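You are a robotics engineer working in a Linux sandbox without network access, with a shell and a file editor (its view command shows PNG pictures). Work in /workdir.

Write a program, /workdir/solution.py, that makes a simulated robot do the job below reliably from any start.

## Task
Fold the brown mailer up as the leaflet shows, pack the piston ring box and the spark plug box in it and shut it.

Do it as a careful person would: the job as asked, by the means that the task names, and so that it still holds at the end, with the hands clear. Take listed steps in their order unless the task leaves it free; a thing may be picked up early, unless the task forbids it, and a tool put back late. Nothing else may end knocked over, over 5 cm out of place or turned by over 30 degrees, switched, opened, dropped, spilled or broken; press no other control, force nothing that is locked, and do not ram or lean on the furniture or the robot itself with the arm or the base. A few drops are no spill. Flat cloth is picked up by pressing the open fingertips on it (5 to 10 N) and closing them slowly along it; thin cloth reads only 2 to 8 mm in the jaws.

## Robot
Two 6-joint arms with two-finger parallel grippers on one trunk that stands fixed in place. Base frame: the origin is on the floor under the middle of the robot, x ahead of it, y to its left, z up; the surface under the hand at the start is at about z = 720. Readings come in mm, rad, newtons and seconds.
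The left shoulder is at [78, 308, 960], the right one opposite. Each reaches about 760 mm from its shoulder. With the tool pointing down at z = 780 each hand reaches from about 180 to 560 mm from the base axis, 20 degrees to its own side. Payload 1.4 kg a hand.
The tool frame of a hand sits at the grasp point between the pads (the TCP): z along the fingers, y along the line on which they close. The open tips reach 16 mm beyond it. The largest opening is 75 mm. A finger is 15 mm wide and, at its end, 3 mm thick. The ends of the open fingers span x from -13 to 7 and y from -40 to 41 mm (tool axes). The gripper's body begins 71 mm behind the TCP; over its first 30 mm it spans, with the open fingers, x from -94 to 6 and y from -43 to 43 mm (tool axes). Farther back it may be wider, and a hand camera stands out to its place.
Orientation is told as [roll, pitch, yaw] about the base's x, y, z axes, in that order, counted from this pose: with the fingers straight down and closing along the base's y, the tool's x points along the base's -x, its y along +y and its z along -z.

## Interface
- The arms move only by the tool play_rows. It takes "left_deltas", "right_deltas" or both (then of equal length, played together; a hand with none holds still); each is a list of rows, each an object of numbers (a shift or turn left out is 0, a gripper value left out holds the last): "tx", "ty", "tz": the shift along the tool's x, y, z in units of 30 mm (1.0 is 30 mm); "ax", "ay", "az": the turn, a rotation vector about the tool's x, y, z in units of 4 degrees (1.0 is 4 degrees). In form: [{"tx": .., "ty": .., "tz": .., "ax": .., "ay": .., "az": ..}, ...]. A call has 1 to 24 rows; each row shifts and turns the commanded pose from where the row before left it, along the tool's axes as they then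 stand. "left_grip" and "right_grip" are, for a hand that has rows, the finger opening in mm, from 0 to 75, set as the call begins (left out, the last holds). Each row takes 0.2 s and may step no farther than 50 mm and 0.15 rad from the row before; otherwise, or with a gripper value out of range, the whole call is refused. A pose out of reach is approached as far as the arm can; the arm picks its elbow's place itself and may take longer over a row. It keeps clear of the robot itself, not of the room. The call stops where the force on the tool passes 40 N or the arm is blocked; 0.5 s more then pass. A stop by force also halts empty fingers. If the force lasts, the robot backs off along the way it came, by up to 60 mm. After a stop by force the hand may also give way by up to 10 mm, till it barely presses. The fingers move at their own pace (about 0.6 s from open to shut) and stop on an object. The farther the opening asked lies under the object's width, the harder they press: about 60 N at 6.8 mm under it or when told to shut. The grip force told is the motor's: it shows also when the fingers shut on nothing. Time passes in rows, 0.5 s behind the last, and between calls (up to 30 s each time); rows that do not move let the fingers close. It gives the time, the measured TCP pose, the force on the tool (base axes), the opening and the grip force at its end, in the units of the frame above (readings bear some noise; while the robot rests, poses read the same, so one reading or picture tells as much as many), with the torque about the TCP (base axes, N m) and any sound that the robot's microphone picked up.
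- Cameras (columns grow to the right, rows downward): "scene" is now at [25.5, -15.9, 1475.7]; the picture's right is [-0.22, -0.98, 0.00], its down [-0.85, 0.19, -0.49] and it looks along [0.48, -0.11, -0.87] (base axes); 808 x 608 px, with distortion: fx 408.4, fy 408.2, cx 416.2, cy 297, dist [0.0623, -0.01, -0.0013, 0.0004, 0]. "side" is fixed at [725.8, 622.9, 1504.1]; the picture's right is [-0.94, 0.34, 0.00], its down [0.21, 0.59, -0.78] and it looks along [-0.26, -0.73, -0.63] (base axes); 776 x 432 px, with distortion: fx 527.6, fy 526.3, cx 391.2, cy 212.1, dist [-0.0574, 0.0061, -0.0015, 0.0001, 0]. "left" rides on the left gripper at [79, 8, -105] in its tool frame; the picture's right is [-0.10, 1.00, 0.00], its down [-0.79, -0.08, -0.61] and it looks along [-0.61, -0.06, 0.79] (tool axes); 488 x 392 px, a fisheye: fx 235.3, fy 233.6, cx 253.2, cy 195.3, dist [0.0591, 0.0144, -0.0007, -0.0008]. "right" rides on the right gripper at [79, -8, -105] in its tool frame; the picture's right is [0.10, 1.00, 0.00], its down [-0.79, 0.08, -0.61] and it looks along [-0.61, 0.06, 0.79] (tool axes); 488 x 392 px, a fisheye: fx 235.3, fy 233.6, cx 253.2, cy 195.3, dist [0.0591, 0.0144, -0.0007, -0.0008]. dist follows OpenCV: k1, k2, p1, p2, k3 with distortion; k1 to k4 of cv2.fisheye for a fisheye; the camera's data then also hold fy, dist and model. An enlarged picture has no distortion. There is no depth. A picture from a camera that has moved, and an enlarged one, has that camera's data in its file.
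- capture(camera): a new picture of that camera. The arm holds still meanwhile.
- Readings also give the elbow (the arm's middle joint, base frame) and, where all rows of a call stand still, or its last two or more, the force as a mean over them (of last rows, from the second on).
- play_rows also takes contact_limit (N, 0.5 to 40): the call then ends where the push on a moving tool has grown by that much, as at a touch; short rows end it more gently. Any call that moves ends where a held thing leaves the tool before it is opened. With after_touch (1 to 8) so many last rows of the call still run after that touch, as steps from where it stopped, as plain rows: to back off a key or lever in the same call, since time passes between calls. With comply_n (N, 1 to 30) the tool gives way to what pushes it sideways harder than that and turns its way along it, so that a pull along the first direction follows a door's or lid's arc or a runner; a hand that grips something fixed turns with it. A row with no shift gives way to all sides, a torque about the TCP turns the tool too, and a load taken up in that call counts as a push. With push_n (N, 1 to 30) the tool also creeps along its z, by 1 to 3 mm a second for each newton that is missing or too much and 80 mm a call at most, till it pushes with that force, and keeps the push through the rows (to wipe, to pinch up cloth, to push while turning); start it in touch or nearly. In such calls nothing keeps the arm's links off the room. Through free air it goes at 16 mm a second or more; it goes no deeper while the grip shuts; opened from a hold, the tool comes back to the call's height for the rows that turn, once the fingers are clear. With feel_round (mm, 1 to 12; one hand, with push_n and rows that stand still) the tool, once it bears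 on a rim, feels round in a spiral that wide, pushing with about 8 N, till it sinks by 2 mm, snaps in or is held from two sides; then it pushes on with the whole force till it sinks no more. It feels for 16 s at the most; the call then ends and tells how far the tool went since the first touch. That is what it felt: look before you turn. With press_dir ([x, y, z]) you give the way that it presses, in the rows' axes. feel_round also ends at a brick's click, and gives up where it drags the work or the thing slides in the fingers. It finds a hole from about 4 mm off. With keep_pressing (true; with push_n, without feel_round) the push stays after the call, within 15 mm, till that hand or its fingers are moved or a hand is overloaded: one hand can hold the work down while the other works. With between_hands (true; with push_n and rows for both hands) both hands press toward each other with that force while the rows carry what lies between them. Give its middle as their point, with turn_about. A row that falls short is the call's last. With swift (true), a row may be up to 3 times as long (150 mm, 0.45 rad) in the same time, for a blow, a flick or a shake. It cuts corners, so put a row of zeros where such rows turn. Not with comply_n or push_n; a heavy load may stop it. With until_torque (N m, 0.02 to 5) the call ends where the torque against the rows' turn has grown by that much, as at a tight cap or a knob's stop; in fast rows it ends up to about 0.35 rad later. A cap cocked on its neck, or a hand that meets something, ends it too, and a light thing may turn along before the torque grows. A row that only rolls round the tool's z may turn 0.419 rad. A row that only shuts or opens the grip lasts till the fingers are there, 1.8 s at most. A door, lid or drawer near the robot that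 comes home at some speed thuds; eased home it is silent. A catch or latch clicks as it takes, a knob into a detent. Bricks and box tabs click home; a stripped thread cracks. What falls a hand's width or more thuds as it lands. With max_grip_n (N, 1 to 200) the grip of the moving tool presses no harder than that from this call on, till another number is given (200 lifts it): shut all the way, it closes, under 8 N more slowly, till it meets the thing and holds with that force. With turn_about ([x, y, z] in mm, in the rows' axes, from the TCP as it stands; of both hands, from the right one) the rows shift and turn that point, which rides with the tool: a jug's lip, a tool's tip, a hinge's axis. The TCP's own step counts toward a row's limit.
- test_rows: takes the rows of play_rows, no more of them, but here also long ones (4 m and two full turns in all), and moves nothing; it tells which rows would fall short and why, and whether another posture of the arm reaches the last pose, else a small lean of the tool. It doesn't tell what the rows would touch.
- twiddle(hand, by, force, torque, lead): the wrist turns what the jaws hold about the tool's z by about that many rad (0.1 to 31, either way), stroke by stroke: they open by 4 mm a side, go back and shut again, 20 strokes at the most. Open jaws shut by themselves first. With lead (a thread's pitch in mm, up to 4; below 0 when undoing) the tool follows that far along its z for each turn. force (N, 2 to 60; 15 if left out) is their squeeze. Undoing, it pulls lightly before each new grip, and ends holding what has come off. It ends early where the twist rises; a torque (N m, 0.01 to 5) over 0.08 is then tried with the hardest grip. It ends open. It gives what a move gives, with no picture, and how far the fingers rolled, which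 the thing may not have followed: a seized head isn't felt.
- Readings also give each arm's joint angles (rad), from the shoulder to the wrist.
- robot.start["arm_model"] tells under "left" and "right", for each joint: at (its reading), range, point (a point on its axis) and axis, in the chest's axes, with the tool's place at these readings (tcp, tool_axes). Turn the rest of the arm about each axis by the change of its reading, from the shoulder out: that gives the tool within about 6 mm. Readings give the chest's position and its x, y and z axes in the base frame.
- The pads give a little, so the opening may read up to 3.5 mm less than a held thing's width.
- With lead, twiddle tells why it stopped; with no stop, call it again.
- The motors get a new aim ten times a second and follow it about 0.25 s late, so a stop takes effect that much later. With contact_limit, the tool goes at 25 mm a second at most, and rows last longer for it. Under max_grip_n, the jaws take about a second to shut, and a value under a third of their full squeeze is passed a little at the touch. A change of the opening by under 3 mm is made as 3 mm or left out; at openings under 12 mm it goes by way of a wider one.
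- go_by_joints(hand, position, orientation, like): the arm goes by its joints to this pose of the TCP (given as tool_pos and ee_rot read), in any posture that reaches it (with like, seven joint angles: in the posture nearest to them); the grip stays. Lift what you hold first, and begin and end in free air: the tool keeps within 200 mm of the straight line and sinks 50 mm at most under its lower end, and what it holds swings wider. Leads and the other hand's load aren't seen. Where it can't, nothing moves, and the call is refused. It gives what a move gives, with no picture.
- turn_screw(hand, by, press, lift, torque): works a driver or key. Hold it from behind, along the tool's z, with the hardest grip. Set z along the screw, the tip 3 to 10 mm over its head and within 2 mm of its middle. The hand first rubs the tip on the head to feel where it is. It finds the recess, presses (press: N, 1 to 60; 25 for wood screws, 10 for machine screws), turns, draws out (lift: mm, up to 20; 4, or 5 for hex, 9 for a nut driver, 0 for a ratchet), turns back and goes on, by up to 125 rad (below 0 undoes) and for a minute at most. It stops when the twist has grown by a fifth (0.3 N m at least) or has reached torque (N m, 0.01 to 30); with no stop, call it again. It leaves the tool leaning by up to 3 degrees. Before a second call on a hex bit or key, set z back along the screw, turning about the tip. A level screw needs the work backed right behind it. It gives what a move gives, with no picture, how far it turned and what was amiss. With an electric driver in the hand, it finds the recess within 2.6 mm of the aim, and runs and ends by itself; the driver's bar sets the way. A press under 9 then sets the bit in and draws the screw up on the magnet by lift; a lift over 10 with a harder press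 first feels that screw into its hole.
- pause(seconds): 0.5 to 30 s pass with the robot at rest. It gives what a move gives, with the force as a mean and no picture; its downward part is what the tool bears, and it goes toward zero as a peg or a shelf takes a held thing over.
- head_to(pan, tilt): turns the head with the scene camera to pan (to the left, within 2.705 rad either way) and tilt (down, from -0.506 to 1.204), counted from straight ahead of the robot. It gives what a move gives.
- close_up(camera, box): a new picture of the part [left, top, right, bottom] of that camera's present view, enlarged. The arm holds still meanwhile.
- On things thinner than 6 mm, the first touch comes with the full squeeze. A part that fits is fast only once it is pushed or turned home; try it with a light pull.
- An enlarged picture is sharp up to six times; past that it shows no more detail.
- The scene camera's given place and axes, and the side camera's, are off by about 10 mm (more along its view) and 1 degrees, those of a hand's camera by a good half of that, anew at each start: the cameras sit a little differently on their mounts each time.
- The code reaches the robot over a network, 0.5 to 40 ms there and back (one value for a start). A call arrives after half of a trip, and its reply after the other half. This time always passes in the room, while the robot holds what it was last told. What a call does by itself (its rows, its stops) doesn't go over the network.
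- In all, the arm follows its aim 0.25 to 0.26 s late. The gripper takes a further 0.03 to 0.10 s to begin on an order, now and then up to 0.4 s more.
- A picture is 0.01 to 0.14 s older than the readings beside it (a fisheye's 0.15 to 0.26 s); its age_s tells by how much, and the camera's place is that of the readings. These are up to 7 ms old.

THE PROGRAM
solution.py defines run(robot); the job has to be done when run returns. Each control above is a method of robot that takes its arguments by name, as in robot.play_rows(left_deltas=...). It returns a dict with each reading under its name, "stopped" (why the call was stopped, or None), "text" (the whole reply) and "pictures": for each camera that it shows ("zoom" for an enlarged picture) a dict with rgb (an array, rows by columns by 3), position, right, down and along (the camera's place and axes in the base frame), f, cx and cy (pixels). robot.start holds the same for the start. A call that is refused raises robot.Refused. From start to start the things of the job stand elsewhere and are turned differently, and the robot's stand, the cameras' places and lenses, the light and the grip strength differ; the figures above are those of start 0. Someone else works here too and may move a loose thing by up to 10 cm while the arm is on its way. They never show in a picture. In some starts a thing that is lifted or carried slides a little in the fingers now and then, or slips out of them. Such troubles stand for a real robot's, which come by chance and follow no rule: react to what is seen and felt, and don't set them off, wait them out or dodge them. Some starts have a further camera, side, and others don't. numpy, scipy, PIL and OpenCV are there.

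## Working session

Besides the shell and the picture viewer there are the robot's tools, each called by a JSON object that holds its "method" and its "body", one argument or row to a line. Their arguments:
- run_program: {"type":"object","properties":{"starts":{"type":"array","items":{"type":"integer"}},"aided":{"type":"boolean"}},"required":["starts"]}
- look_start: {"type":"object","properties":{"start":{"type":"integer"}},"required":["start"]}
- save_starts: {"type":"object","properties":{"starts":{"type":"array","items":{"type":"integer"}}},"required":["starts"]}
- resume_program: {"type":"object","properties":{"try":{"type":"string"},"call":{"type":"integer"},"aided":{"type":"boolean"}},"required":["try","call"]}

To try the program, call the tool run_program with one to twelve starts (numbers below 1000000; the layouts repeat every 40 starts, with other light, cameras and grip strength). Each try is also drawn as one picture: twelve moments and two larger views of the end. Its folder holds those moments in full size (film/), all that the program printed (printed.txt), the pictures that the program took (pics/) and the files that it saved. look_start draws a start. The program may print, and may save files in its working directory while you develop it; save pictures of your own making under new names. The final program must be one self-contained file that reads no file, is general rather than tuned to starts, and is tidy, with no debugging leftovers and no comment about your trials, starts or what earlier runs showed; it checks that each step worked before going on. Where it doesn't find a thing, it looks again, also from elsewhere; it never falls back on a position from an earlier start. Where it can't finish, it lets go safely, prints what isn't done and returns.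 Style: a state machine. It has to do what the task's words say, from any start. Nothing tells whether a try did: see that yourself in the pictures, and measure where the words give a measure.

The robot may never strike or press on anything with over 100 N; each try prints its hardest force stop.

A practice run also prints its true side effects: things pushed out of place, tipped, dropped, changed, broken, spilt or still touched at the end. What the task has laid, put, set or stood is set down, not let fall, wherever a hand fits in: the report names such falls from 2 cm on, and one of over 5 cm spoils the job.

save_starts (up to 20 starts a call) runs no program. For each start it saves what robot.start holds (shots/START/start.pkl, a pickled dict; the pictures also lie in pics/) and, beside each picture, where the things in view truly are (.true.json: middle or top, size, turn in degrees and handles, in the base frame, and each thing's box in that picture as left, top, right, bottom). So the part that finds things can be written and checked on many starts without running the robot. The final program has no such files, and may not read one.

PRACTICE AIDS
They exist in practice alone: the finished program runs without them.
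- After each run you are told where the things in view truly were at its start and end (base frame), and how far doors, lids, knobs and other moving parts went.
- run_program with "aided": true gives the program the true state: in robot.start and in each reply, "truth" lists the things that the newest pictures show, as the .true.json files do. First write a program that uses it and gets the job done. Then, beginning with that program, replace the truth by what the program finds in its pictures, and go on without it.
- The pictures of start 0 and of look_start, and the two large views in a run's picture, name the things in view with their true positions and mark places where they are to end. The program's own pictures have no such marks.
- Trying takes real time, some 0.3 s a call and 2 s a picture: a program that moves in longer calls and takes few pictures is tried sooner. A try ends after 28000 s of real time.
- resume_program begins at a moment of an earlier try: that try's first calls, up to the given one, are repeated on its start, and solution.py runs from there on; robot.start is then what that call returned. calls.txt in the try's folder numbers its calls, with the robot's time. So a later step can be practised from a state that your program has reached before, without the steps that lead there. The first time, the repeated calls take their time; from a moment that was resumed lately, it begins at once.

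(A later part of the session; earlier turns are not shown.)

```bash
cd /workdir; cat src/p1_arm.py src/p2_mailer.py
```

```text
"""Folds the brown mailer, packs the two small boxes in it and shuts it.

Lengths are in mm and forces in N. The mailer's own frame has its origin under the middle of its
floor, X to its right, Y toward its lid and Z up; hinge angles are in degrees, 0 when flat.
"""
from dataclasses import dataclass, field, replace
from itertools import product

import cv2
import numpy as np
from scipy.spatial.transform import Rotation

# ------------------------------------------------------------------ geometry

X, Y, Z = np.eye(3)
BENCH = 720.0


def vec(*values):
    return np.array(values, float)


def unit(vector):
    return vector / (np.linalg.norm(vector, axis=-1, keepdims=True) + 1e-12)


def turn(vector):
    """The rotation matrix of a rotation vector."""
    return cv2.Rodrigues(np.asarray(vector, float))[0]


def turn_vector(axes):
    return Rotation.from_matrix(axes).as_rotvec()


def about(axis, degrees):
    return turn(axis * np.radians(degrees))


def heading(degrees):
    return vec(np.cos(np.radians(degrees)), np.sin(np.radians(degrees)), 0)


def bearing(vector):
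    return np.degrees(np.arctan2(vector[1], vector[0]))


def wrapped(degrees, period=360):
    return (degrees + period / 2) % period - period / 2


def lean(toward, tilt, camera):
    """Tool axes: fingers down, the camera on the bearing `camera`, then the tips tilted to `toward`."""
    return about(heading(toward - 90), tilt) @ about(Z, camera) @ np.diag([1.0, -1, -1])


# ------------------------------------------------------------------ arms

SIDES = {"left": 1, "right": -1}
LOW = vec(-2.583, -1.536, 0.26, -1.536, 0.035, -2.059)
HIGH = vec(3.019, 2.059, 3.054, 1.536, 3.107, 2.059)
UPPER_ARM, FOREARM, FOREARM_KINK = 264.0, np.hypot(245, 60), np.arctan2(60, 245)
FLANGE_TO_TCP = vec(166.3, 0, -44)
FLANGE_TO_TOOL = np.array([[0, 0, 1.0], [0, 1, 0], [-1, 0, 0]])
POINTING_DOWN = np.diag([-1.0, 1, -1])
GAINS = vec(80, 80, 80, 10, 10, 10)                          # N m / rad
FLEX = np.radians([0.11, 0.06, 0.11, 0.4, 0.5, 0.5])         # rad / N m, behind the encoders
SAG = np.radians([0, 0.11, 0.33, 0.55, 0.5, 0.5])            # the same under the arm's own weight
BACKLASH = np.radians([0.2, 0.22, 0.23, 0.22, 0.12, 0.6])
PLAY = BACKLASH + np.radians([0.2, 0.75, 0.6, 0.45, 0.35, 0.4])   # backlash and friction together
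TIP = vec(0, 0, 15.5)


def arm_base(name):
    return vec(60, 300 * SIDES[name], 960)


def links(name, q):
    """The TCP, the tool's axes, and a point and the axis of each joint."""
    mirror = -SIDES[name]
    base = arm_base(name)
    swivel = turn(Z * mirror * q[0])
    shoulder = base + swivel @ vec(20, 0, 0)
    elbow = shoulder + swivel @ turn(Y * q[1]) @ vec(0, 0, UPPER_ARM)
    fore = swivel @ turn(Y * (q[1] + q[2] - np.pi / 2))
    knuckle = elbow + fore @ vec(245, 0, 60)
    pitched = fore @ turn(Y * q[3])
    wrist = knuckle + pitched @ vec(74, 0, 0)
    yawed = pitched @ turn(Z * -mirror * (q[4] - np.pi / 2))
    flange = yawed @ turn(X * mirror * q[5])
    across = swivel[:, 1]
    return (wrist + flange @ FLANGE_TO_TCP, flange @ FLANGE_TO_TOOL,
            np.array([base, shoulder, elbow, knuckle, wrist, wrist]),
            np.array([Z * mirror, across, across, across, -mirror * pitched[:, 2], mirror * yawed[:, 0]]))


def solve(name, tcp, axes):
    """The joint angles for a tool pose, and how far inside the arm's limits they are (rad)."""
    mirror = -SIDES[name]
    flange = axes @ FLANGE_TO_TOOL.T
    wrist = tcp - flange @ FLANGE_TO_TCP - arm_base(name)
    azimuth = np.arctan2(wrist[1], wrist[0])
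    swivel = turn(Z * azimuth)
    along = swivel.T @ flange[:, 0]
    sideways, pitch = np.arcsin(np.clip(along[1], -1, 1)), np.arctan2(-along[2], along[0])
    pitched = swivel @ turn(Y * pitch)
    knuckle = swivel.T @ (wrist - 74 * pitched[:, 0]) - vec(20, 0, 0)
    span = np.hypot(knuckle[0], knuckle[2])
    bend = np.arccos(np.clip((span ** 2 - UPPER_ARM ** 2 - FOREARM ** 2) / (2 * UPPER_ARM * FOREARM), -1, 1))
    shoulder = (np.arctan2(knuckle[0], knuckle[2])
                - np.arctan2(FOREARM * np.sin(bend), UPPER_ARM + FOREARM * np.cos(bend)))
    elbow = bend + FOREARM_KINK
    roll = (pitched @ turn(Z * sideways)).T @ flange
    q = vec(mirror * azimuth, shoulder, elbow, pitch - (shoulder + elbow - np.pi / 2),
            np.pi / 2 - mirror * sideways, mirror * np.arctan2(roll[2, 1], roll[1, 1]))
    return q, min((q - LOW).min(), (HIGH - q).min(), (UPPER_ARM + FOREARM - 4 - span) / 150)


def tool_pose(reply, name):
    axes = Rotation.from_euler("xyz", reply[name + "_ee_rot"]).as_matrix() @ POINTING_DOWN
    return np.array(reply[name + "_tool_pos"], float), axes


@dataclass
class Spot:
    """Where the point `tip` of a tool is to be, how the tool is turned, and the force it exerts there."""
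    point: np.ndarray
    axes: np.ndarray
    force: np.ndarray = field(default_factory=lambda: np.zeros(3))
    tip: np.ndarray = field(default_factory=lambda: TIP)

    @property
    def tcp(self):
        return self.point - self.axes @ self.tip

    def shifted(self, by):
        return replace(self, point=self.point + by, force=np.zeros(3))


class OutOfReach(Exception):
    pass


class Arm:
    """Turns true poses of the fingers into commands for soft joints with friction and wrong zeros."""

    def __init__(self, name, reply):
        self.name = name
        self.offset = np.zeros(6)
        self.lead = np.zeros(6)
        self.read(reply)
        self.start_over()

    def read(self, reply):
        self.reading = tool_pose(reply, self.name)
        self.motors = solve(self.name, *self.reading)[0]
        self.gap = reply[self.name + "_finger_gap"]

    def start_over(self):
        """Goes on from where the arm stands, as after a stop."""
        self.sent = self.reading
        self.lead = np.zeros(6)
        self.load = np.zeros(6)
        self.wanted = self.joints()
        self.goal = self.spot()

    def bending(self, q, load):
        """What the true joint angles have beyond the motors' readings."""
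        tcp, axes, points, directions = links(self.name, q)
        middles = np.vstack([(points[1:4] + points[2:5]) / 2, points[4], tcp + axes @ vec(-38, 0, -110)])
        weights = 9.81e-3 * vec(1.3, 1.0, 0.45, 0.4, 0.75)
        levers = np.cross(directions[:, None], middles[None] - points[:, None])[..., 2]
        gravity = -(np.triu(levers, -1) * weights).sum(1)
        return self.offset + SAG * gravity - FLEX * load - BACKLASH * np.clip(self.lead / PLAY, -1, 1)

    def joints(self):
        return self.motors + self.bending(self.motors, self.load)

    def spot(self, tip=TIP):
        tcp, axes = links(self.name, self.joints())[:2]
        return Spot(tcp + axes @ tip, axes, tip=tip)

    def joints_for(self, spot):
        return solve(self.name, spot.tcp, spot.axes)[0]

    def margin(self, spot):
        """How far inside their limits the motors are at a spot."""
        q, margin = solve(self.name, spot.tcp, spot.axes)
        q = q - self.offset
        return min(margin, (q - LOW).min(), (HIGH - q).min())

    def command(self):
        friction = self.lead - BACKLASH * np.clip(self.lead / PLAY, -1, 1)
        q = self.wanted - self.bending(self.wanted, self.load) + friction + self.load / GAINS
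        return links(self.name, np.clip(q, LOW + 0.02, HIGH - 0.02))[:2]

    def step_to(self, spot):
        q, margin = solve(self.name, spot.tcp, spot.axes)
        if margin < -0.1:
            raise OutOfReach(f"the {self.name} hand cannot reach {spot.point.round()}")
        points, directions = links(self.name, q)[2:]
        self.lead = np.clip(self.lead + 8 * (q - self.wanted), -PLAY, PLAY)
        self.load = np.cross(directions, (spot.point - points) / 1000) @ spot.force
        self.wanted, self.goal = q, spot
        return self.command()

    def follow(self, spots, pace):
        """Commands for straight lines through the spots, `pace` mm a row."""
        commands = []
        for spot in spots:
            old = self.goal
            start = old.tcp + old.axes @ spot.tip
            twist = turn_vector(old.axes.T @ spot.axes)
            rows = int(np.ceil(max(1, np.linalg.norm(spot.point - start) / pace, np.linalg.norm(twist) / 0.12,
                                   np.linalg.norm(spot.force - old.force) / (1 + pace / 5))))
            for share in np.arange(1, rows + 1) / rows:
                commands.append(self.step_to(Spot(
                    start + (spot.point - start) * share, old.axes @ turn(twist * share),
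                    old.force + (spot.force - old.force) * share, spot.tip)))
        return commands

    def swing(self, path):
        """Commands for a path of joint angles through free air."""
        poses = [links(self.name, q)[:2] for q in path]
        return [self.step_to(Spot(tcp + axes @ TIP, axes)) for tcp, axes in poses]

    def miss(self):
        return self.goal.point - self.spot(self.goal.tip).point

    def nudge(self):
        """A command that makes up for what the joints still lack of the last spot."""
        lack = self.wanted - self.joints()
        way = np.sign(lack)
        lead = way * np.maximum(PLAY, way * (self.lead + lack))
        self.lead = np.where(abs(lack) > np.radians(0.12), np.clip(lead, -4 * PLAY, 4 * PLAY), self.lead)
        return [self.command()]

    def rows(self, commands):
        """The rows of play_rows for the commands; one that is too long is cut up."""
        rows = []
        for tcp, axes in commands:
            (start, old), twist = self.sent, turn_vector(self.sent[1].T @ axes)
            pieces = int(max(np.linalg.norm(tcp - start) / 48, np.linalg.norm(twist) / 0.145)) + 1
            for piece in range(pieces):
                shift = (old @ turn(twist * piece / pieces)).T @ (tcp - start) / pieces
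                values = [*shift / 30, *np.degrees(twist / pieces) / 4]
                rows.append(dict(zip(("tx", "ty", "tz", "ax", "ay", "az"), map(float, values))))
            self.sent = tcp, axes
        return rows


def arm_balls(name, q, gap):
    """Balls (x, y, z, radius) that fill the hand and the forearm, the fingers' first."""
    tcp, axes, points, directions = links(name, q)
    hand = [(x, side * (gap / 2 + max(0, (10 - z) * 0.16)), z, radius) for side in (1, -1) for x, z, radius in
            ((0, 10, 5), (-3, -2, 8), (-14, -14, 9), (-2, -18, 8), (-8, -36, 14), (-32, -36, 14),
             (-8, -58, 16), (-40, -58, 16), (-76, -60, 16))]
    hand += [(x, y, -82, 19) for x in (-10, -44, -78) for y in (-28, 0, 28)]
    hand += [(-44, 0, z, 31) for z in (-110, -135, -160, -185)]
    hand += [(x, SIDES[name] * x / 10, -120, 8) for x in (5, 25, 45, 62)] + [(80, 8 * SIDES[name], -118, 18)]
    hand = np.array(hand, float)
    hand[:, :3] = hand[:, :3] @ axes.T + tcp
    forearm = [(*(points[3] + (points[2] - points[3]) * share + 15 * Z), 42) for share in np.linspace(0.15, 1, 7)]
    motor = directions[4] * SIDES[name]
    wrist = [(*(points[4] + 72 * motor), 31), (*(points[4] + 68 * motor + 0.28 * (points[3] - points[4])), 31),
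             (*(points[4] + 10 * motor), 32), (*(0.8 * points[3] + 0.2 * points[4] + 7 * motor), 46)]
    return np.vstack([hand, wrist, forearm])


def finger_ridges():
    """Points along the four edges of the shut fingers."""
    heights = np.arange(15.5, -54, -1.5)
    back = np.interp(-heights, [-15.5, 30, 53], [-6, -45, -92])
    half = np.interp(-heights, [-15.5, 12, 53], [2.3, 7, 24])
    return np.vstack([np.c_[x, side * half, heights] for x in (back, np.full_like(back, 6)) for side in (1, -1)])


FINGER_RIDGES = finger_ridges()


def standing(point, axes):
    """A hand whose fingertips stand on a level surface at a point."""
    return Spot(point, axes, tip=TIP - np.clip(8 * axes[2], -1, 1) * (6, 2.3, 0))


def gap_to_trunk(balls):
    outside = np.maximum(abs(balls[:, :3] - vec(20, 0, 840)) - vec(108, 400, 22), 0)
    return (np.linalg.norm(outside, axis=1) - balls[:, 3]).min() - 40


def gap_between(balls, others):
    distances = np.linalg.norm(balls[:, None, :3] - others[None, :, :3], axis=2)
    return (distances - balls[:, None, 3] - others[None, :, 3]).min()


# ------------------------------------------------------------------ the mailer

CARD = 2.8
HALF_WIDTH, HALF_DEPTH, HEIGHT = 85.7, 50.5, 58.8
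EAR_HINGE, EAR_LENGTH = 82.4, 46.0
LID_LENGTH, LID_HALF_WIDTH, WING_LENGTH, TUCK_LENGTH = 97.7, 74.4, 49.8, 53.6
OUTER_WALL, WALL_TOP, INNER_WALL = 59.0, 6.9, 56.2
LEFT, RIGHT = -1, 1


@dataclass
class Panel:
    """A piece of the flat blank with the hinge that joins it to its parent."""
    parent: str
    pivot: np.ndarray
    axis: np.ndarray
    outline: np.ndarray


def sided(side, name):
    return ("right " if side == RIGHT else "left ") + name


def make_panels():
    def symmetric(half):
        return np.array(half + [(-x, y) for x, y in half[::-1]])

    ear = np.array([(82.4, 53.8), (124.5, 53.8), (128.4, 57.7), (128.4, 91.3), (104, 106.2), (82.4, 107.4)])
    wing = np.array([(74.4, 112.1), (85, 114.2), (95, 119.3), (105, 128), (115, 140), (124.2, 153.8),
                     (124.2, 183.6), (74.4, 201)])
    outer = np.array([(85.7, -50.5), (90, -52), (144.7, -52), (144.7, 52), (90, 52), (85.7, 50.5)])
    top = np.array([(144.7, -47.8), (151.6, -47.8), (151.6, 47.8), (144.7, 47.8)])
    inner = np.array([(151.6, -47.8), (207.8, -44.8), (207.8, 44.8), (151.6, 47.8)])
    panels = {
        "floor": Panel(None, 0 * X, X, symmetric([(85.7, -50.5), (85.7, 50.5)])),
        "front wall": Panel("floor", -50.5 * Y, -X, symmetric(
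            [(3.3, -99), (8.5, -102.8), (11, -109.4), (82.4, -109.4), (82.4, -50.5)])),
        "back wall": Panel("floor", 50.5 * Y, X, symmetric([(82.4, 50.5), (82.4, 109.3)])),
        "lid": Panel("back wall", 109.3 * Y, X, symmetric([(74.4, 109.3), (74.4, 207)])),
        "tuck flap": Panel("lid", 207 * Y, X, symmetric(
            [(69.9, 207), (69.9, 238.6), (68.1, 247.1), (63.4, 254.1), (56.3, 258.9), (48, 260.6)]))}
    for side in (LEFT, RIGHT):
        for name, parent, hinge, outline in (
                ("front ear", "front wall", 82.4, ear * (1, -1)), ("back ear", "back wall", 82.4, ear),
                ("outer wall", "floor", 85.7, outer), ("wall top", sided(side, "outer wall"), 144.7, top),
                ("inner wall", sided(side, "wall top"), 151.6, inner), ("lid wing", "lid", 74.4, wing)):
            panels[sided(side, name)] = Panel(parent, side * hinge * X, -side * Y, outline * (side, 1))
    return panels


PANELS = make_panels()
NAMES = list(PANELS)


def inside(outline, points):
    a, b = outline, np.roll(outline, -1, 0)
    x, y = points[:, :1], points[:, 1:2]
    crossing = a[:, 0] + (y - a[:, 1]) * (b[:, 0] - a[:, 0]) / (b[:, 1] - a[:, 1] + 1e-12)
    return (((a[:, 1] > y) != (b[:, 1] > y)) & (x < crossing)).sum(1) % 2 == 1


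def distance_to(outline, points):
    """Distance in the plane from points to a polygon, 0 inside it."""
    edges = np.roll(outline, -1, 0) - outline
    offsets = points[:, None, :2] - outline
    shares = np.clip((offsets * edges).sum(2) / (edges ** 2).sum(1), 0, 1)
    return np.linalg.norm(offsets - shares[..., None] * edges, axis=2).min(1) * ~inside(outline, points)


def panel_frames(angles):
    """For each panel the rotation and shift from the flat blank's mid-plane to the mailer's frame."""
    frames = {"floor": (np.eye(3), Z * CARD / 2)}
    for name, panel in PANELS.items():
        if panel.parent:
            fold = about(panel.axis, angles.get(name, 0))
            axes, shift = frames[panel.parent]
            frames[name] = axes @ fold, axes @ (panel.pivot - fold @ panel.pivot) + shift
    return frames


def on_panel(name, angles, x, y, z=0):
    """Where a point of the flat blank gets to, and its panel's axes."""
    axes, shift = panel_frames(angles)[name]
    return axes @ vec(x, y, z) + shift, axes


def against(name, angles, point, axes, force=0.0):
    """Shut fingers that push on the outer face of a panel, their tip behind a point of it."""
    place, panel = on_panel(name, angles, *point)
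    ridges = (FINGER_RIDGES - TIP) @ axes.T @ panel
    depth = ridges[inside(PANELS[name].outline, ridges[:, :2] + point), 2].max(initial=0) + CARD / 2
    normal = panel[:, 2]
    push = normal - 0.5 * min(0, axes[:, 2] @ normal) * axes[:, 2]
    return Spot(place - depth * normal, axes, force * push / (push @ normal))


@dataclass
class Mailer:
    centre: np.ndarray
    yaw: float
    angles: dict = field(default_factory=lambda: dict.fromkeys(NAMES[1:], 0.0))

    @property
    def axes(self):
        return about(Z, self.yaw)

    def to_base(self, points):
        return points @ self.axes.T + self.centre

    def from_base(self, points):
        return (points - self.centre) @ self.axes

    def placed(self, spot):
        axes = self.axes
        return Spot(self.to_base(spot.point), axes @ spot.axes, axes @ spot.force, spot.tip)

    def gaps_to(self, balls):
        """For each panel how far it is from the nearest of the balls."""
        points, gaps = self.from_base(balls[:, :3]), {}
        for name, (axes, shift) in panel_frames(self.angles).items():
            flat = (points - shift) @ axes
            gaps[name] = (np.hypot(distance_to(PANELS[name].outline, flat), flat[:, 2]) - balls[:, 3]).min() - CARD / 2
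        return gaps


@dataclass
class Parcel:
    """One of the two boxes to be packed; its yaw is the bearing of its length."""
    name: str
    size: np.ndarray
    centre: np.ndarray = None
    yaw: float = 0.0
    held: bool = False
    packed: bool = False

    def gap_to(self, balls):
        if self.centre is None:
            return np.inf
        outside = np.maximum(abs((balls[:, :3] - self.centre) @ about(Z, self.yaw)) - self.size / 2, 0)
        return (np.linalg.norm(outside, axis=1) - balls[:, 3]).min()
```

```bash
cd /workdir; cat src/p4_motion.py src/p5_job.py
```

```text
# ------------------------------------------------------------------ moving

BACK_OF_BENCH = (410, 65), (560, 500)      # distance from the front edge and height of the ramp and the leaflet


class Setback(Exception):
    """A step did not go as planned; it can be tried again."""


def rest_spot(name):
    return Spot(vec(290, 420 * SIDES[name], 905), POINTING_DOWN)


def joint_path(corners):
    """Rows of joint angles through the corners, eased at both ends."""
    corners = np.array(corners)
    lengths = abs(np.diff(corners, axis=0) / vec(0.08, 0.08, 0.08, 0.11, 0.11, 0.12)).max(1)
    marks = np.r_[0, np.cumsum(lengths)]
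    strides = np.r_[0.5, np.ones(max(0, int(np.ceil(marks[-1] - 1.6)))), 0.6, 0.35, 0.15]
    stations = np.cumsum(strides) / strides.sum() * marks[-1]
    return list(np.transpose([np.interp(stations, marks, joint) for joint in corners.T]))


class Body:
    """Both arms, moved one at a time and kept clear of each other and of the work."""

    def __init__(self, robot):
        self.robot = robot
        self.arms = {side: Arm(name, robot.start) for side, name in ((LEFT, "left"), (RIGHT, "right"))}
        self.mailer = None
        self.parcels = []

    def call(self, control, **arguments):
        reply = getattr(self.robot, control)(**arguments)
        if "left_tool_pos" in reply:
            for arm in self.arms.values():
                arm.read(reply)
        return reply

    def other(self, arm):
        return self.arms[RIGHT if arm is self.arms[LEFT] else LEFT]

    def play_together(self, commands, **options):
        rows = {arm.name + "_deltas": arm.rows(poses) for arm, poses in commands.items()}
        length = max(map(len, rows.values()))
        rows = {key: some + [{"tx": 0.0}] * (length - len(some)) for key, some in rows.items()}
        for first in range(0, length, 24):
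            reply = self.call("play_rows", **{key: some[first:first + 24] for key, some in rows.items()}, **options)
            options = {}
            if reply["stopped"] or "out of reach" in reply["text"]:
                for arm in commands:
                    arm.start_over()
                raise Setback(reply["stopped"] or "a row fell short")
        return reply

    def play(self, arm, commands, grip=None, squeeze=200):
        options = {} if grip is None else {arm.name + "_grip": float(grip), "max_grip_n": float(squeeze)}
        return self.play_together({arm: commands}, **options)

    def move(self, arm, spots, pace=12, **options):
        return self.play(arm, arm.follow(spots, pace), **options)

    def work(self, arm, spots, pace=12, **options):
        """Moves through spots that are given in the mailer's frame."""
        return self.move(arm, [self.mailer.placed(spot) for spot in spots], pace, **options)

    def set_grip(self, arm, opening, squeeze=200):
        return self.play(arm, [arm.sent] * (6 if squeeze < 200 else 2), grip=opening, squeeze=squeeze)

    def touch_down(self, arm, spot, force):
        """Sets the fingertips gently on a spot (base frame) and presses down."""
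        self.move(arm, [spot.shifted(7 * Z)])
        self.settle(arm, 2.5)
        self.play(arm, arm.follow([replace(spot, force=-3 * Z)], 2.5) + arm.follow([replace(spot, force=-force * Z)], 12))

    def settle(self, arm, within=1.2):
        for _ in range(3):
            if np.linalg.norm(arm.miss()) < within:
                break
            self.play(arm, arm.nudge())

    def go_by_joints(self, arm, spot):
        """The one move to an absolute pose; after it the commanded pose is known."""
        (tcp, axes), = arm.follow([spot], np.inf)[-1:]
        turned = Rotation.from_matrix(axes @ POINTING_DOWN).as_euler("xyz")
        self.call("go_by_joints", hand=arm.name, position=tcp.tolist(), orientation=turned.tolist(),
                  like=np.insert(arm.wanted, 2, 0).tolist())
        arm.sent = tcp, axes

    def gap_to_back(self, balls):
        """How far the balls are from what stands along the back of the bench."""
        normal, offset = self.edge
        depth, height = balls[:, :3] @ normal - offset, balls[:, 2] - BENCH
        return min((np.hypot(np.maximum(back - depth, 0), np.maximum(height - top, 0)) - balls[:, 3]).min()
                   for back, top in BACK_OF_BENCH)

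    def clearance(self, arm, q, gap):
        balls, other = arm_balls(arm.name, q, gap), self.other(arm)
        gaps = [(balls[:, 2] - balls[:, 3]).min() - BENCH, self.gap_to_back(balls), gap_to_trunk(balls) - 5,
                gap_between(balls, arm_balls(other.name, other.wanted, other.gap)) - 10]
        gaps += [parcel.gap_to(balls) for parcel in self.parcels if not parcel.held]
        if self.mailer:
            gaps += self.mailer.gaps_to(balls).values()
        return min(gaps)

    def route(self, arm, end, gap):
        """The first of a few ways through the air that keeps clear of everything, else the clearest."""
        def raised(q, by):
            tcp, axes = links(arm.name, q)[:2]
            higher, margin = solve(arm.name, tcp + by * Z, axes)
            return higher if margin > 0.05 or by == 0 else None

        start = arm.wanted
        rest = arm.joints_for(rest_spot(arm.name))
        heights = sorted(product((0, 40, 90, 150), repeat=2), key=sum)
        ways = [[start, raised(start, up), *by, raised(end, down), end] for by in ([], [rest]) for up, down in heights]
        ends = [(links(arm.name, q)[0], self.clearance(arm, q, gap)) for q in (start, end)]
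        best, best_slack = None, -np.inf
        for corners in ways:
            if any(corner is None for corner in corners):
                continue
            path, slack = joint_path(corners), np.inf
            for q in path[:-1]:
                tcp = links(arm.name, q)[0]
                needed = min(22, *(room + 0.1 * np.linalg.norm(tcp - place) - 3 for place, room in ends))
                slack = min(slack, self.clearance(arm, q, gap) - needed)
                if slack < min(best_slack, 0):
                    break
            if slack > best_slack:
                best, best_slack = path, slack
            if slack >= 0:
                break
        return best

    def travel(self, arm, spot, grip=None):
        if arm.margin(spot) < -0.05:
            raise OutOfReach(f"the {arm.name} hand cannot reach {spot.point.round()}")
        path = self.route(arm, arm.joints_for(spot), max(arm.gap, grip or 0))
        self.play(arm, arm.swing(path[:-1]) + [arm.step_to(spot)], grip=grip)

    def rest(self, arm):
        self.travel(arm, rest_spot(arm.name))


# ------------------------------------------------------------------ the job

WORK_YAW = -90
FLOOR_CORNERS = np.c_[PANELS["floor"].outline, np.zeros(4)]
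TO_FRONT, TO_BACK = 270, 90
DRAG_POINTS = [(0, 0), (0, 158), (0, 232)] + [(side * x, y) for side in (LEFT, RIGHT) for x, y in
                                              ((180, 0), (115, 0), (102, -77), (102, 77), (97, 163))]


SETTING_TIME = 12

# How the left hand leans while it pushes a panel: hinge angle, bearing of the tips, tilt, bearing of the camera.
BACK_WALL_PUSH = (20, 35, 55, 305), (60, 25, 62, 295), (90, 18, 66, 288), (135, 10, 48, 280)
FRONT_WALL_PUSH = (40, 49, 35, 205), (124, 35, 38, 235)
FRONT_EAR_PUSH = (0, 0, 32, 290), (75, 25, 27, 270), (150, 20, 20, 270)
BACK_EAR_PUSH = (0, 22, 50, 255), (75, 38, 42, 280), (150, 82, 35, 260)


def attitude(table, angle, side):
    angles, *columns = np.transpose(table)
    toward, tilt, camera = (np.interp(angle, angles, column) for column in columns)
    return lean(toward, tilt, camera) if side == LEFT else lean(180 - toward, tilt, 180 - camera)


def outward(side):
    """The bearing of one side in the mailer's frame."""
    return 0 if side == RIGHT else 180


def pad(axes, gap, toward):
    """The end of the pad of that finger which lies toward a direction."""
    return TIP + Y * np.sign(axes[:, 1] @ toward) * gap / 2


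def between(first, last, share):
    return Mailer(first.centre + (last.centre - first.centre) * share,
                  first.yaw + wrapped(last.yaw - first.yaw) * share)


def steps(first, last, step):
    return np.linspace(first, last, int(np.ceil(abs(last - first) / step)) + 1)


class Job(Body):
    def __init__(self, robot):
        super().__init__(robot)
        self.parcels = [Parcel("piston ring box", vec(66, 55, 16)), Parcel("spark plug box", vec(85, 24, 20))]
        self.state = "find"
        self.pinning = None

    def run(self):
        setbacks = 0
        while self.state != "done":
            try:
                self.state, setbacks = self.step(), 0
            except Setback as reason:
                setbacks += 1
                print(f"setback at {self.state}: {reason}")
                if setbacks > self.patience:
                    return
                self.recover()

    patience = 3

    def recover(self):
        """Lets go, takes both hands out of the work and looks at everything anew."""
        for arm in sorted(self.arms.values(), key=lambda arm: SIDES[arm.name] == -(self.pinning or 0)):
            arm.start_over()
            if arm.goal.point[2] < BENCH + 140:
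                self.set_grip(arm, min(75, arm.gap + 20))
                self.move(arm, [arm.goal.shifted(-40 * arm.goal.axes[:, 2])])
        self.pinning = None
        for parcel in self.parcels:
            parcel.held = False
        for arm in self.arms.values():
            self.rest(arm)
        self.look_at_parcels()

    def step(self):
        return getattr(self, self.state)()

    # -------------------------------------------------------------- making room

    def find(self):
        self.survey()
        normal, offset = self.edge
        places = [vec(x, y, BENCH) for x in range(400, 470, 5) for y in range(-120, 45, 5)]
        places = [place for place in places if (Mailer(place, WORK_YAW).to_base(FLOOR_CORNERS) @ normal).min() > offset + 12]
        self.target = Mailer(min(places, key=lambda place: np.hypot(2.5 * (place[0] - 400), place[1] - 20)), WORK_YAW)
        return "park"

    def room_at(self, arm, spot, gap):
        """How comfortable a spot is for an arm: below 0 it is out of reach or too near the trunk."""
        margin = arm.margin(spot)
        if margin < 0.08:
            return margin - 0.08
        balls = arm_balls(arm.name, arm.joints_for(spot), gap)
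        return min(margin - 0.08, (gap_to_trunk(balls) - 20) / 100, (self.gap_to_back(balls) - 10) / 100, 0.25)

    def grasp_spot(self, parcel, camera, tilt):
        """The hand across a box, its tips tilted away from the camera's side."""
        point = vec(*parcel.centre[:2], BENCH + 4 + 6 * np.sin(np.radians(tilt))) - heading(camera) * tilt / 6
        return Spot(point, lean(camera + 180, tilt, camera))

    def grasps(self, parcel, tilts):
        """The ways to take a box, as (arm, camera bearing, tilt), the best first."""
        found = []
        for arm, quarter, tilt in product(self.arms.values(), range(4), tilts):
            if parcel.size[1 - quarter % 2] > 70:
                continue
            spot = self.grasp_spot(parcel, parcel.yaw + 90 * quarter, tilt)
            room = min(self.room_at(arm, where, 75) for where in (spot, spot.shifted(45 * Z)))
            if room > 0:
                found.append((room - abs(tilt - 20) / 200 - quarter % 2 * 0.3, arm, parcel.yaw + 90 * quarter, tilt))
        return [way[1:] for way in sorted(found, key=lambda way: -way[0])]

    def out_of_the_way(self, parcel, centre):
        x, y, _ = self.target.from_base(centre)
        radius = np.linalg.norm(parcel.size[:2]) / 2
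        if y < 185 + radius and abs(x) < 310 + radius:
            return False
        ball = vec(*centre[:2], BENCH, radius)[None]
        return all(min(between(self.mailer, self.target, share).gaps_to(ball).values()) > 18
                   for share in np.linspace(0, 1, 5))

    def parking_spot(self, parcel, arm, tilt):
        """The hand's spot at the nearest free place on the bench that is out of the way."""
        normal, offset = self.edge
        base, others = arm_base(arm.name), [other for other in self.parcels if other is not parcel]
        places = [vec(x, y, BENCH) for x in range(400, 720, 15) for y in range(-150, 420, 15)]
        for centre in sorted(places, key=lambda place: np.linalg.norm(place - arm_base("left"))):
            if not 45 < normal @ centre - offset < 350 or any(
                    np.linalg.norm((centre - other.centre)[:2]) < 105 for other in others):
                continue
            spot = self.grasp_spot(replace(parcel, centre=centre), bearing(base - centre), tilt)
            if self.out_of_the_way(parcel, centre) and self.room_at(arm, spot, 75) > 0:
                return spot
        return None

    def take_parcel(self, parcel, arm, camera, tilt):
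        spot = self.grasp_spot(parcel, camera, tilt)
        self.travel(arm, spot.shifted(45 * Z), grip=75)
        self.sight(arm)
        self.move(arm, [spot.shifted(20 * Z)])
        self.settle(arm, 2)
        self.move(arm, [spot])
        self.settle(arm, 2)
        self.set_grip(arm, 0, squeeze=14)
        self.tell(arm, "gripped")
        parcel.held = True

    def park(self):
        for parcel in self.parcels:
            if self.out_of_the_way(parcel, parcel.centre) and self.grasps(parcel, [30]):
                continue
            for arm, camera, tilt in self.grasps(parcel, [10, 20, 30, 40, 48]):
                place = self.parking_spot(parcel, arm, tilt)
                if place is not None:
                    break
            print(parcel.name, arm.name, camera, tilt, place.point)
            self.take_parcel(parcel, arm, camera, tilt)
            self.move(arm, [arm.goal.shifted(32 * Z), place.shifted(32 * Z), place.shifted(5 * Z)], pace=25)
            self.move(arm, [replace(place, force=-2 * Z)], pace=4)
            self.tell(arm, "down")
            self.set_grip(arm, 75)
            parcel.held = False
            self.move(arm, [place.shifted(45 * Z)])
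            self.rest(arm)
            self.look_at_parcels()
            print(parcel.centre, parcel.yaw)
        return "drag"

    def drag_spots(self, arm, point, swing, poses):
        """One fingertip on a point of the blank, for each of the blank's poses; the hand leans, to be soft."""
        spots = []
        for pose in poses:
            place = pose.to_base(vec(*point, CARD))
            away = bearing(place - arm_base(arm.name))
            spots.append(standing(place, lean(away + swing, 42, away + 180)))
        return spots

    def drag_holds(self, poses):
        """For both arms the spots from which they can slide the blank through the poses."""
        choices = []
        for arm in self.arms.values():
            holds = []
            for point, swing in product(DRAG_POINTS, (-90, -45, 0, 45, 90)):
                spots = self.drag_spots(arm, point, swing, poses)
                holds.append((min(self.room_at(arm, spot, 0) for spot in spots), point, swing, spots))
            holds = sorted(holds, key=lambda hold: -hold[0])[:20]
            choices.append([(*hold[:3], [arm_balls(arm.name, arm.joints_for(spot), 0) for spot in hold[3]]) for hold in holds])

        def merit(pair):
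            left, right = pair
            apart = min(gap_between(*balls) for balls in zip(left[3], right[3]))
            spread = np.linalg.norm(np.subtract(left[1], right[1]))
            return min(left[0], right[0], (apart - 40) / 100, (spread - 150) / 500) + spread / 5000

        return [hold[1:3] for hold in max(product(*choices), key=merit)]

    def slide(self, paths):
        """Both fingertips press on the blank and carry it along their paths."""
        commands = {}
        for arm, spots in paths.items():
            pulls = [unit(new.point - old.point) * min(3.3, 1.1 * row + 1) for row, (old, new) in enumerate(zip(spots, spots[1:]))]
            commands[arm] = [arm.step_to(replace(spot, force=pull - 6 * Z)) for spot, pull in zip(spots, pulls + pulls[-1:])]
        self.play_together(commands)

    def drag(self):
        for _ in range(4):
            way = self.target.centre - self.mailer.centre
            if np.linalg.norm(way) < 15 and abs(wrapped(self.target.yaw - self.mailer.yaw)) < 3:
                break
            poses = [between(self.mailer, self.target, share) for share in np.linspace(0, 1, 21)]
            holds = zip(self.arms.values(), self.drag_holds(poses[::5]))
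            paths = {arm: self.drag_spots(arm, *hold, poses) for arm, hold in holds}
            for arm, spots in paths.items():
                print(arm.name, self.mailer.from_base(spots[0].point), spots[0].axes[:, 2])
                self.travel(arm, spots[0].shifted(45 * Z), grip=0)
                self.sight(arm)
            for arm, spots in paths.items():
                self.touch_down(arm, spots[0], 6)
            self.slide(paths)
            for arm in paths:
                self.tell(arm, "dragged")
            ends = {arm: arm.spot(arm.goal.tip).point * (1, 1, 0) + spots[-1].point * Z for arm, spots in paths.items()}
            self.play_together({arm: arm.follow([replace(arm.goal, point=end + up * Z, force=-down * Z)
                                                 for up, down in ((0, 4), (8, 0), (40, 0))], 15) for arm, end in ends.items()})
            for arm in paths:
                self.rest(arm)
            self.look()
        return "back_wall"

    # -------------------------------------------------------------- strokes

    def pin(self, side, spot, gap, force=16):
        """Holds the mailer down with one hand."""
        arm = self.arms[side]
        self.unpin()
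        self.make_way(self.other(arm))
        self.travel(arm, self.mailer.placed(spot.shifted(-25 * spot.axes[:, 2])), grip=gap)
        self.sight(arm)
        self.touch_down(arm, self.mailer.placed(spot), force)
        self.tell(arm, "pin")
        self.pinning = side

    def make_way(self, arm):
        side = SIDES[arm.name]
        self.travel(arm, self.mailer.placed(Spot(vec(-side * 215, -20, 150), lean(0, 0, 270 - side * 20))))

    def unpin(self):
        if self.pinning:
            arm, self.pinning = self.arms[self.pinning], None
            self.move(arm, [arm.goal.shifted(0 * Z), arm.goal.shifted(15 * Z)])

    def lift_edge(self, arm, name, point, out, angle, push):
        """Lifts a flat panel by its edge: a pad presses on the edge and carries it up by friction."""
        gap, lift, axes = 40, 0.8, lean(bearing(-out), 10, TO_FRONT)
        tip = pad(axes, gap, out)
        edge = vec(*point, 0)
        landing = Spot(edge + 4.5 * out, axes, tip=tip)
        self.travel(arm, self.mailer.placed(landing.shifted(30 * Z)), grip=gap)
        self.sight(arm)
        self.work(arm, [landing.shifted(7 * Z)])
        self.settle(arm)
        self.work(arm, [replace(landing, force=-4 * Z)], pace=2.5)
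        self.work(arm, [Spot(edge, axes, -down * Z - push * out, tip) for down in (4, 3, 2, 1)], pace=2)
        path = []
        for share in steps(0, angle, 6):
            place, panel = on_panel(name, {**self.mailer.angles, name: share}, *point)
            path.append(Spot(place - Z, axes, panel @ (lift * min(1, share / 15) * Z - push * out), tip))
        self.work(arm, path, pace=5)
        self.work(arm, [path[-1].shifted(0 * Z), path[-1].shifted(18 * out)])
        self.look()

    def crease(self, side, hinge, panel, point, attitudes, aim, goal, force):
        """Pushes a panel on to `aim` and holds it there a while, so that its hinge springs back to about `goal`."""
        def spot(angle, force=0.0, off=0.0):
            angles = {**self.mailer.angles, hinge: angle}
            touching = against(panel, angles, point, attitude(attitudes, angle, side), force)
            return replace(touching, point=touching.point - off * on_panel(panel, angles, *point)[1][:, 2])

        arm = self.arms[side]
        for _ in range(1):
            now = self.mailer.angles[hinge]
            if now > goal - 6:
                return
            first = spot(now, off=10)
            self.travel(arm, self.mailer.placed(first.shifted(-35 * first.axes[:, 2])), grip=0)
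            self.sight(arm)
            self.work(arm, [first])
            self.settle(arm, 2.5)
            self.work(arm, [spot(angle, force) for angle in steps(now, aim, 7)], pace=14)
            self.tell(arm, "pushed")
            self.look(tag="pushed")
            self.call("pause", seconds=SETTING_TIME)
            last = spot(goal, off=10)
            self.work(arm, [spot(angle) for angle in steps(aim, goal, 12)] + [last, last.shifted(-35 * last.axes[:, 2])], pace=16)
            self.look()

    # -------------------------------------------------------------- folding

    def ear_hold(self, wall, side, wall_angle, ear_angle, swivel, depth=26.0):
        """The hand astride an ear, its fingers turned by `swivel` toward the wall's foot."""
        end = 1 if wall == "back wall" else -1
        ear = sided(side, wall.replace("wall", "ear"))
        place, axes = on_panel(ear, {wall: wall_angle, ear: ear_angle}, side * (EAR_HINGE + depth), end * 79)
        swivelled = axes @ about(Z, end * side * swivel)
        return Spot(place, np.c_[-swivelled[:, 1], side * swivelled[:, 2], -side * swivelled[:, 0]])

    def raise_wall(self, wall):
        """The left ear, lifted a little, is the handle by which a flat wall is bent up."""
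        def hold(angle, depth=26.0):
            return self.ear_hold(wall, LEFT, angle, 33, np.interp(angle, [10, 45, 88], [0, 21, 38]), depth)

        arm, end = self.arms[LEFT], 1 if wall == "back wall" else -1
        ear = sided(LEFT, wall.replace("wall", "ear"))
        self.pin(RIGHT, standing(vec(0, 5 * end, CARD), lean(150, 28, 0)), 0, 20)
        if self.mailer.angles[ear] < 10:
            self.lift_edge(arm, ear, (-128.4, end * 75), -X, 42, 3.6)
        gap, axes = 30, self.ear_hold(wall, LEFT, 0, 30, 0).axes
        under = [Spot(vec(x, end * 79, z), axes, tip=pad(axes, gap, -Z)) for x, z in ((-150, 22), (-136, 4.5), (-112, 4.5))]
        self.travel(arm, self.mailer.placed(under[0]), grip=gap)
        self.sight(arm)
        self.work(arm, under[1:2])
        self.settle(arm)
        self.work(arm, under[2:] + [hold(0)], pace=6)
        self.set_grip(arm, 2)
        self.work(arm, [hold(angle) for angle in steps(0, 90, 6)], pace=8)
        self.tell(arm, "steered")
        self.look(tag="steered")
        self.call("pause", seconds=5)
        self.work(arm, [hold(angle) for angle in steps(90, 46, 8)], pace=8)
        self.set_grip(arm, 20)
        self.work(arm, [hold(46).shifted(-45 * hold(46).axes[:, 2])])
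        self.look()

    def pin_flap(self, side):
        self.pin(side, standing(vec(side * 180, 0, CARD), lean(TO_BACK, 10, TO_FRONT)), 40, 18)

    def back_wall(self):
        if self.mailer.angles["back wall"] < 30:
            self.raise_wall("back wall")
            return "back_wall"
        self.pin_flap(RIGHT)
        self.crease(LEFT, "back wall", "tuck flap", (-52, 222), BACK_WALL_PUSH, 136, 76, 1.1)
        return "front_wall"

    def front_wall(self):
        if self.mailer.angles["front wall"] < 30:
            self.raise_wall("front wall")
            return "front_wall"
        self.pin(RIGHT, standing(vec(35, 26, CARD), lean(154, 33, 0)), 0, 20)
        self.crease(LEFT, "front wall", "front wall", (-50, -97), FRONT_WALL_PUSH, 130, 76, 4.5)
        return "left_ears"

    def ears(self, side):
        self.pin_flap(-side)
        for name, y, attitudes in (("front ear", -78, FRONT_EAR_PUSH), ("back ear", 78, BACK_EAR_PUSH)):
            ear = sided(side, name)
            self.crease(side, ear, ear, (side * 118, y), attitudes, 142, 88, 1.0)

    def left_ears(self):
        self.ears(LEFT)
        return "right_ears"

    def right_ears(self):
        self.ears(RIGHT)
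        return "done"


def run(robot):
    Job(robot).run()
```

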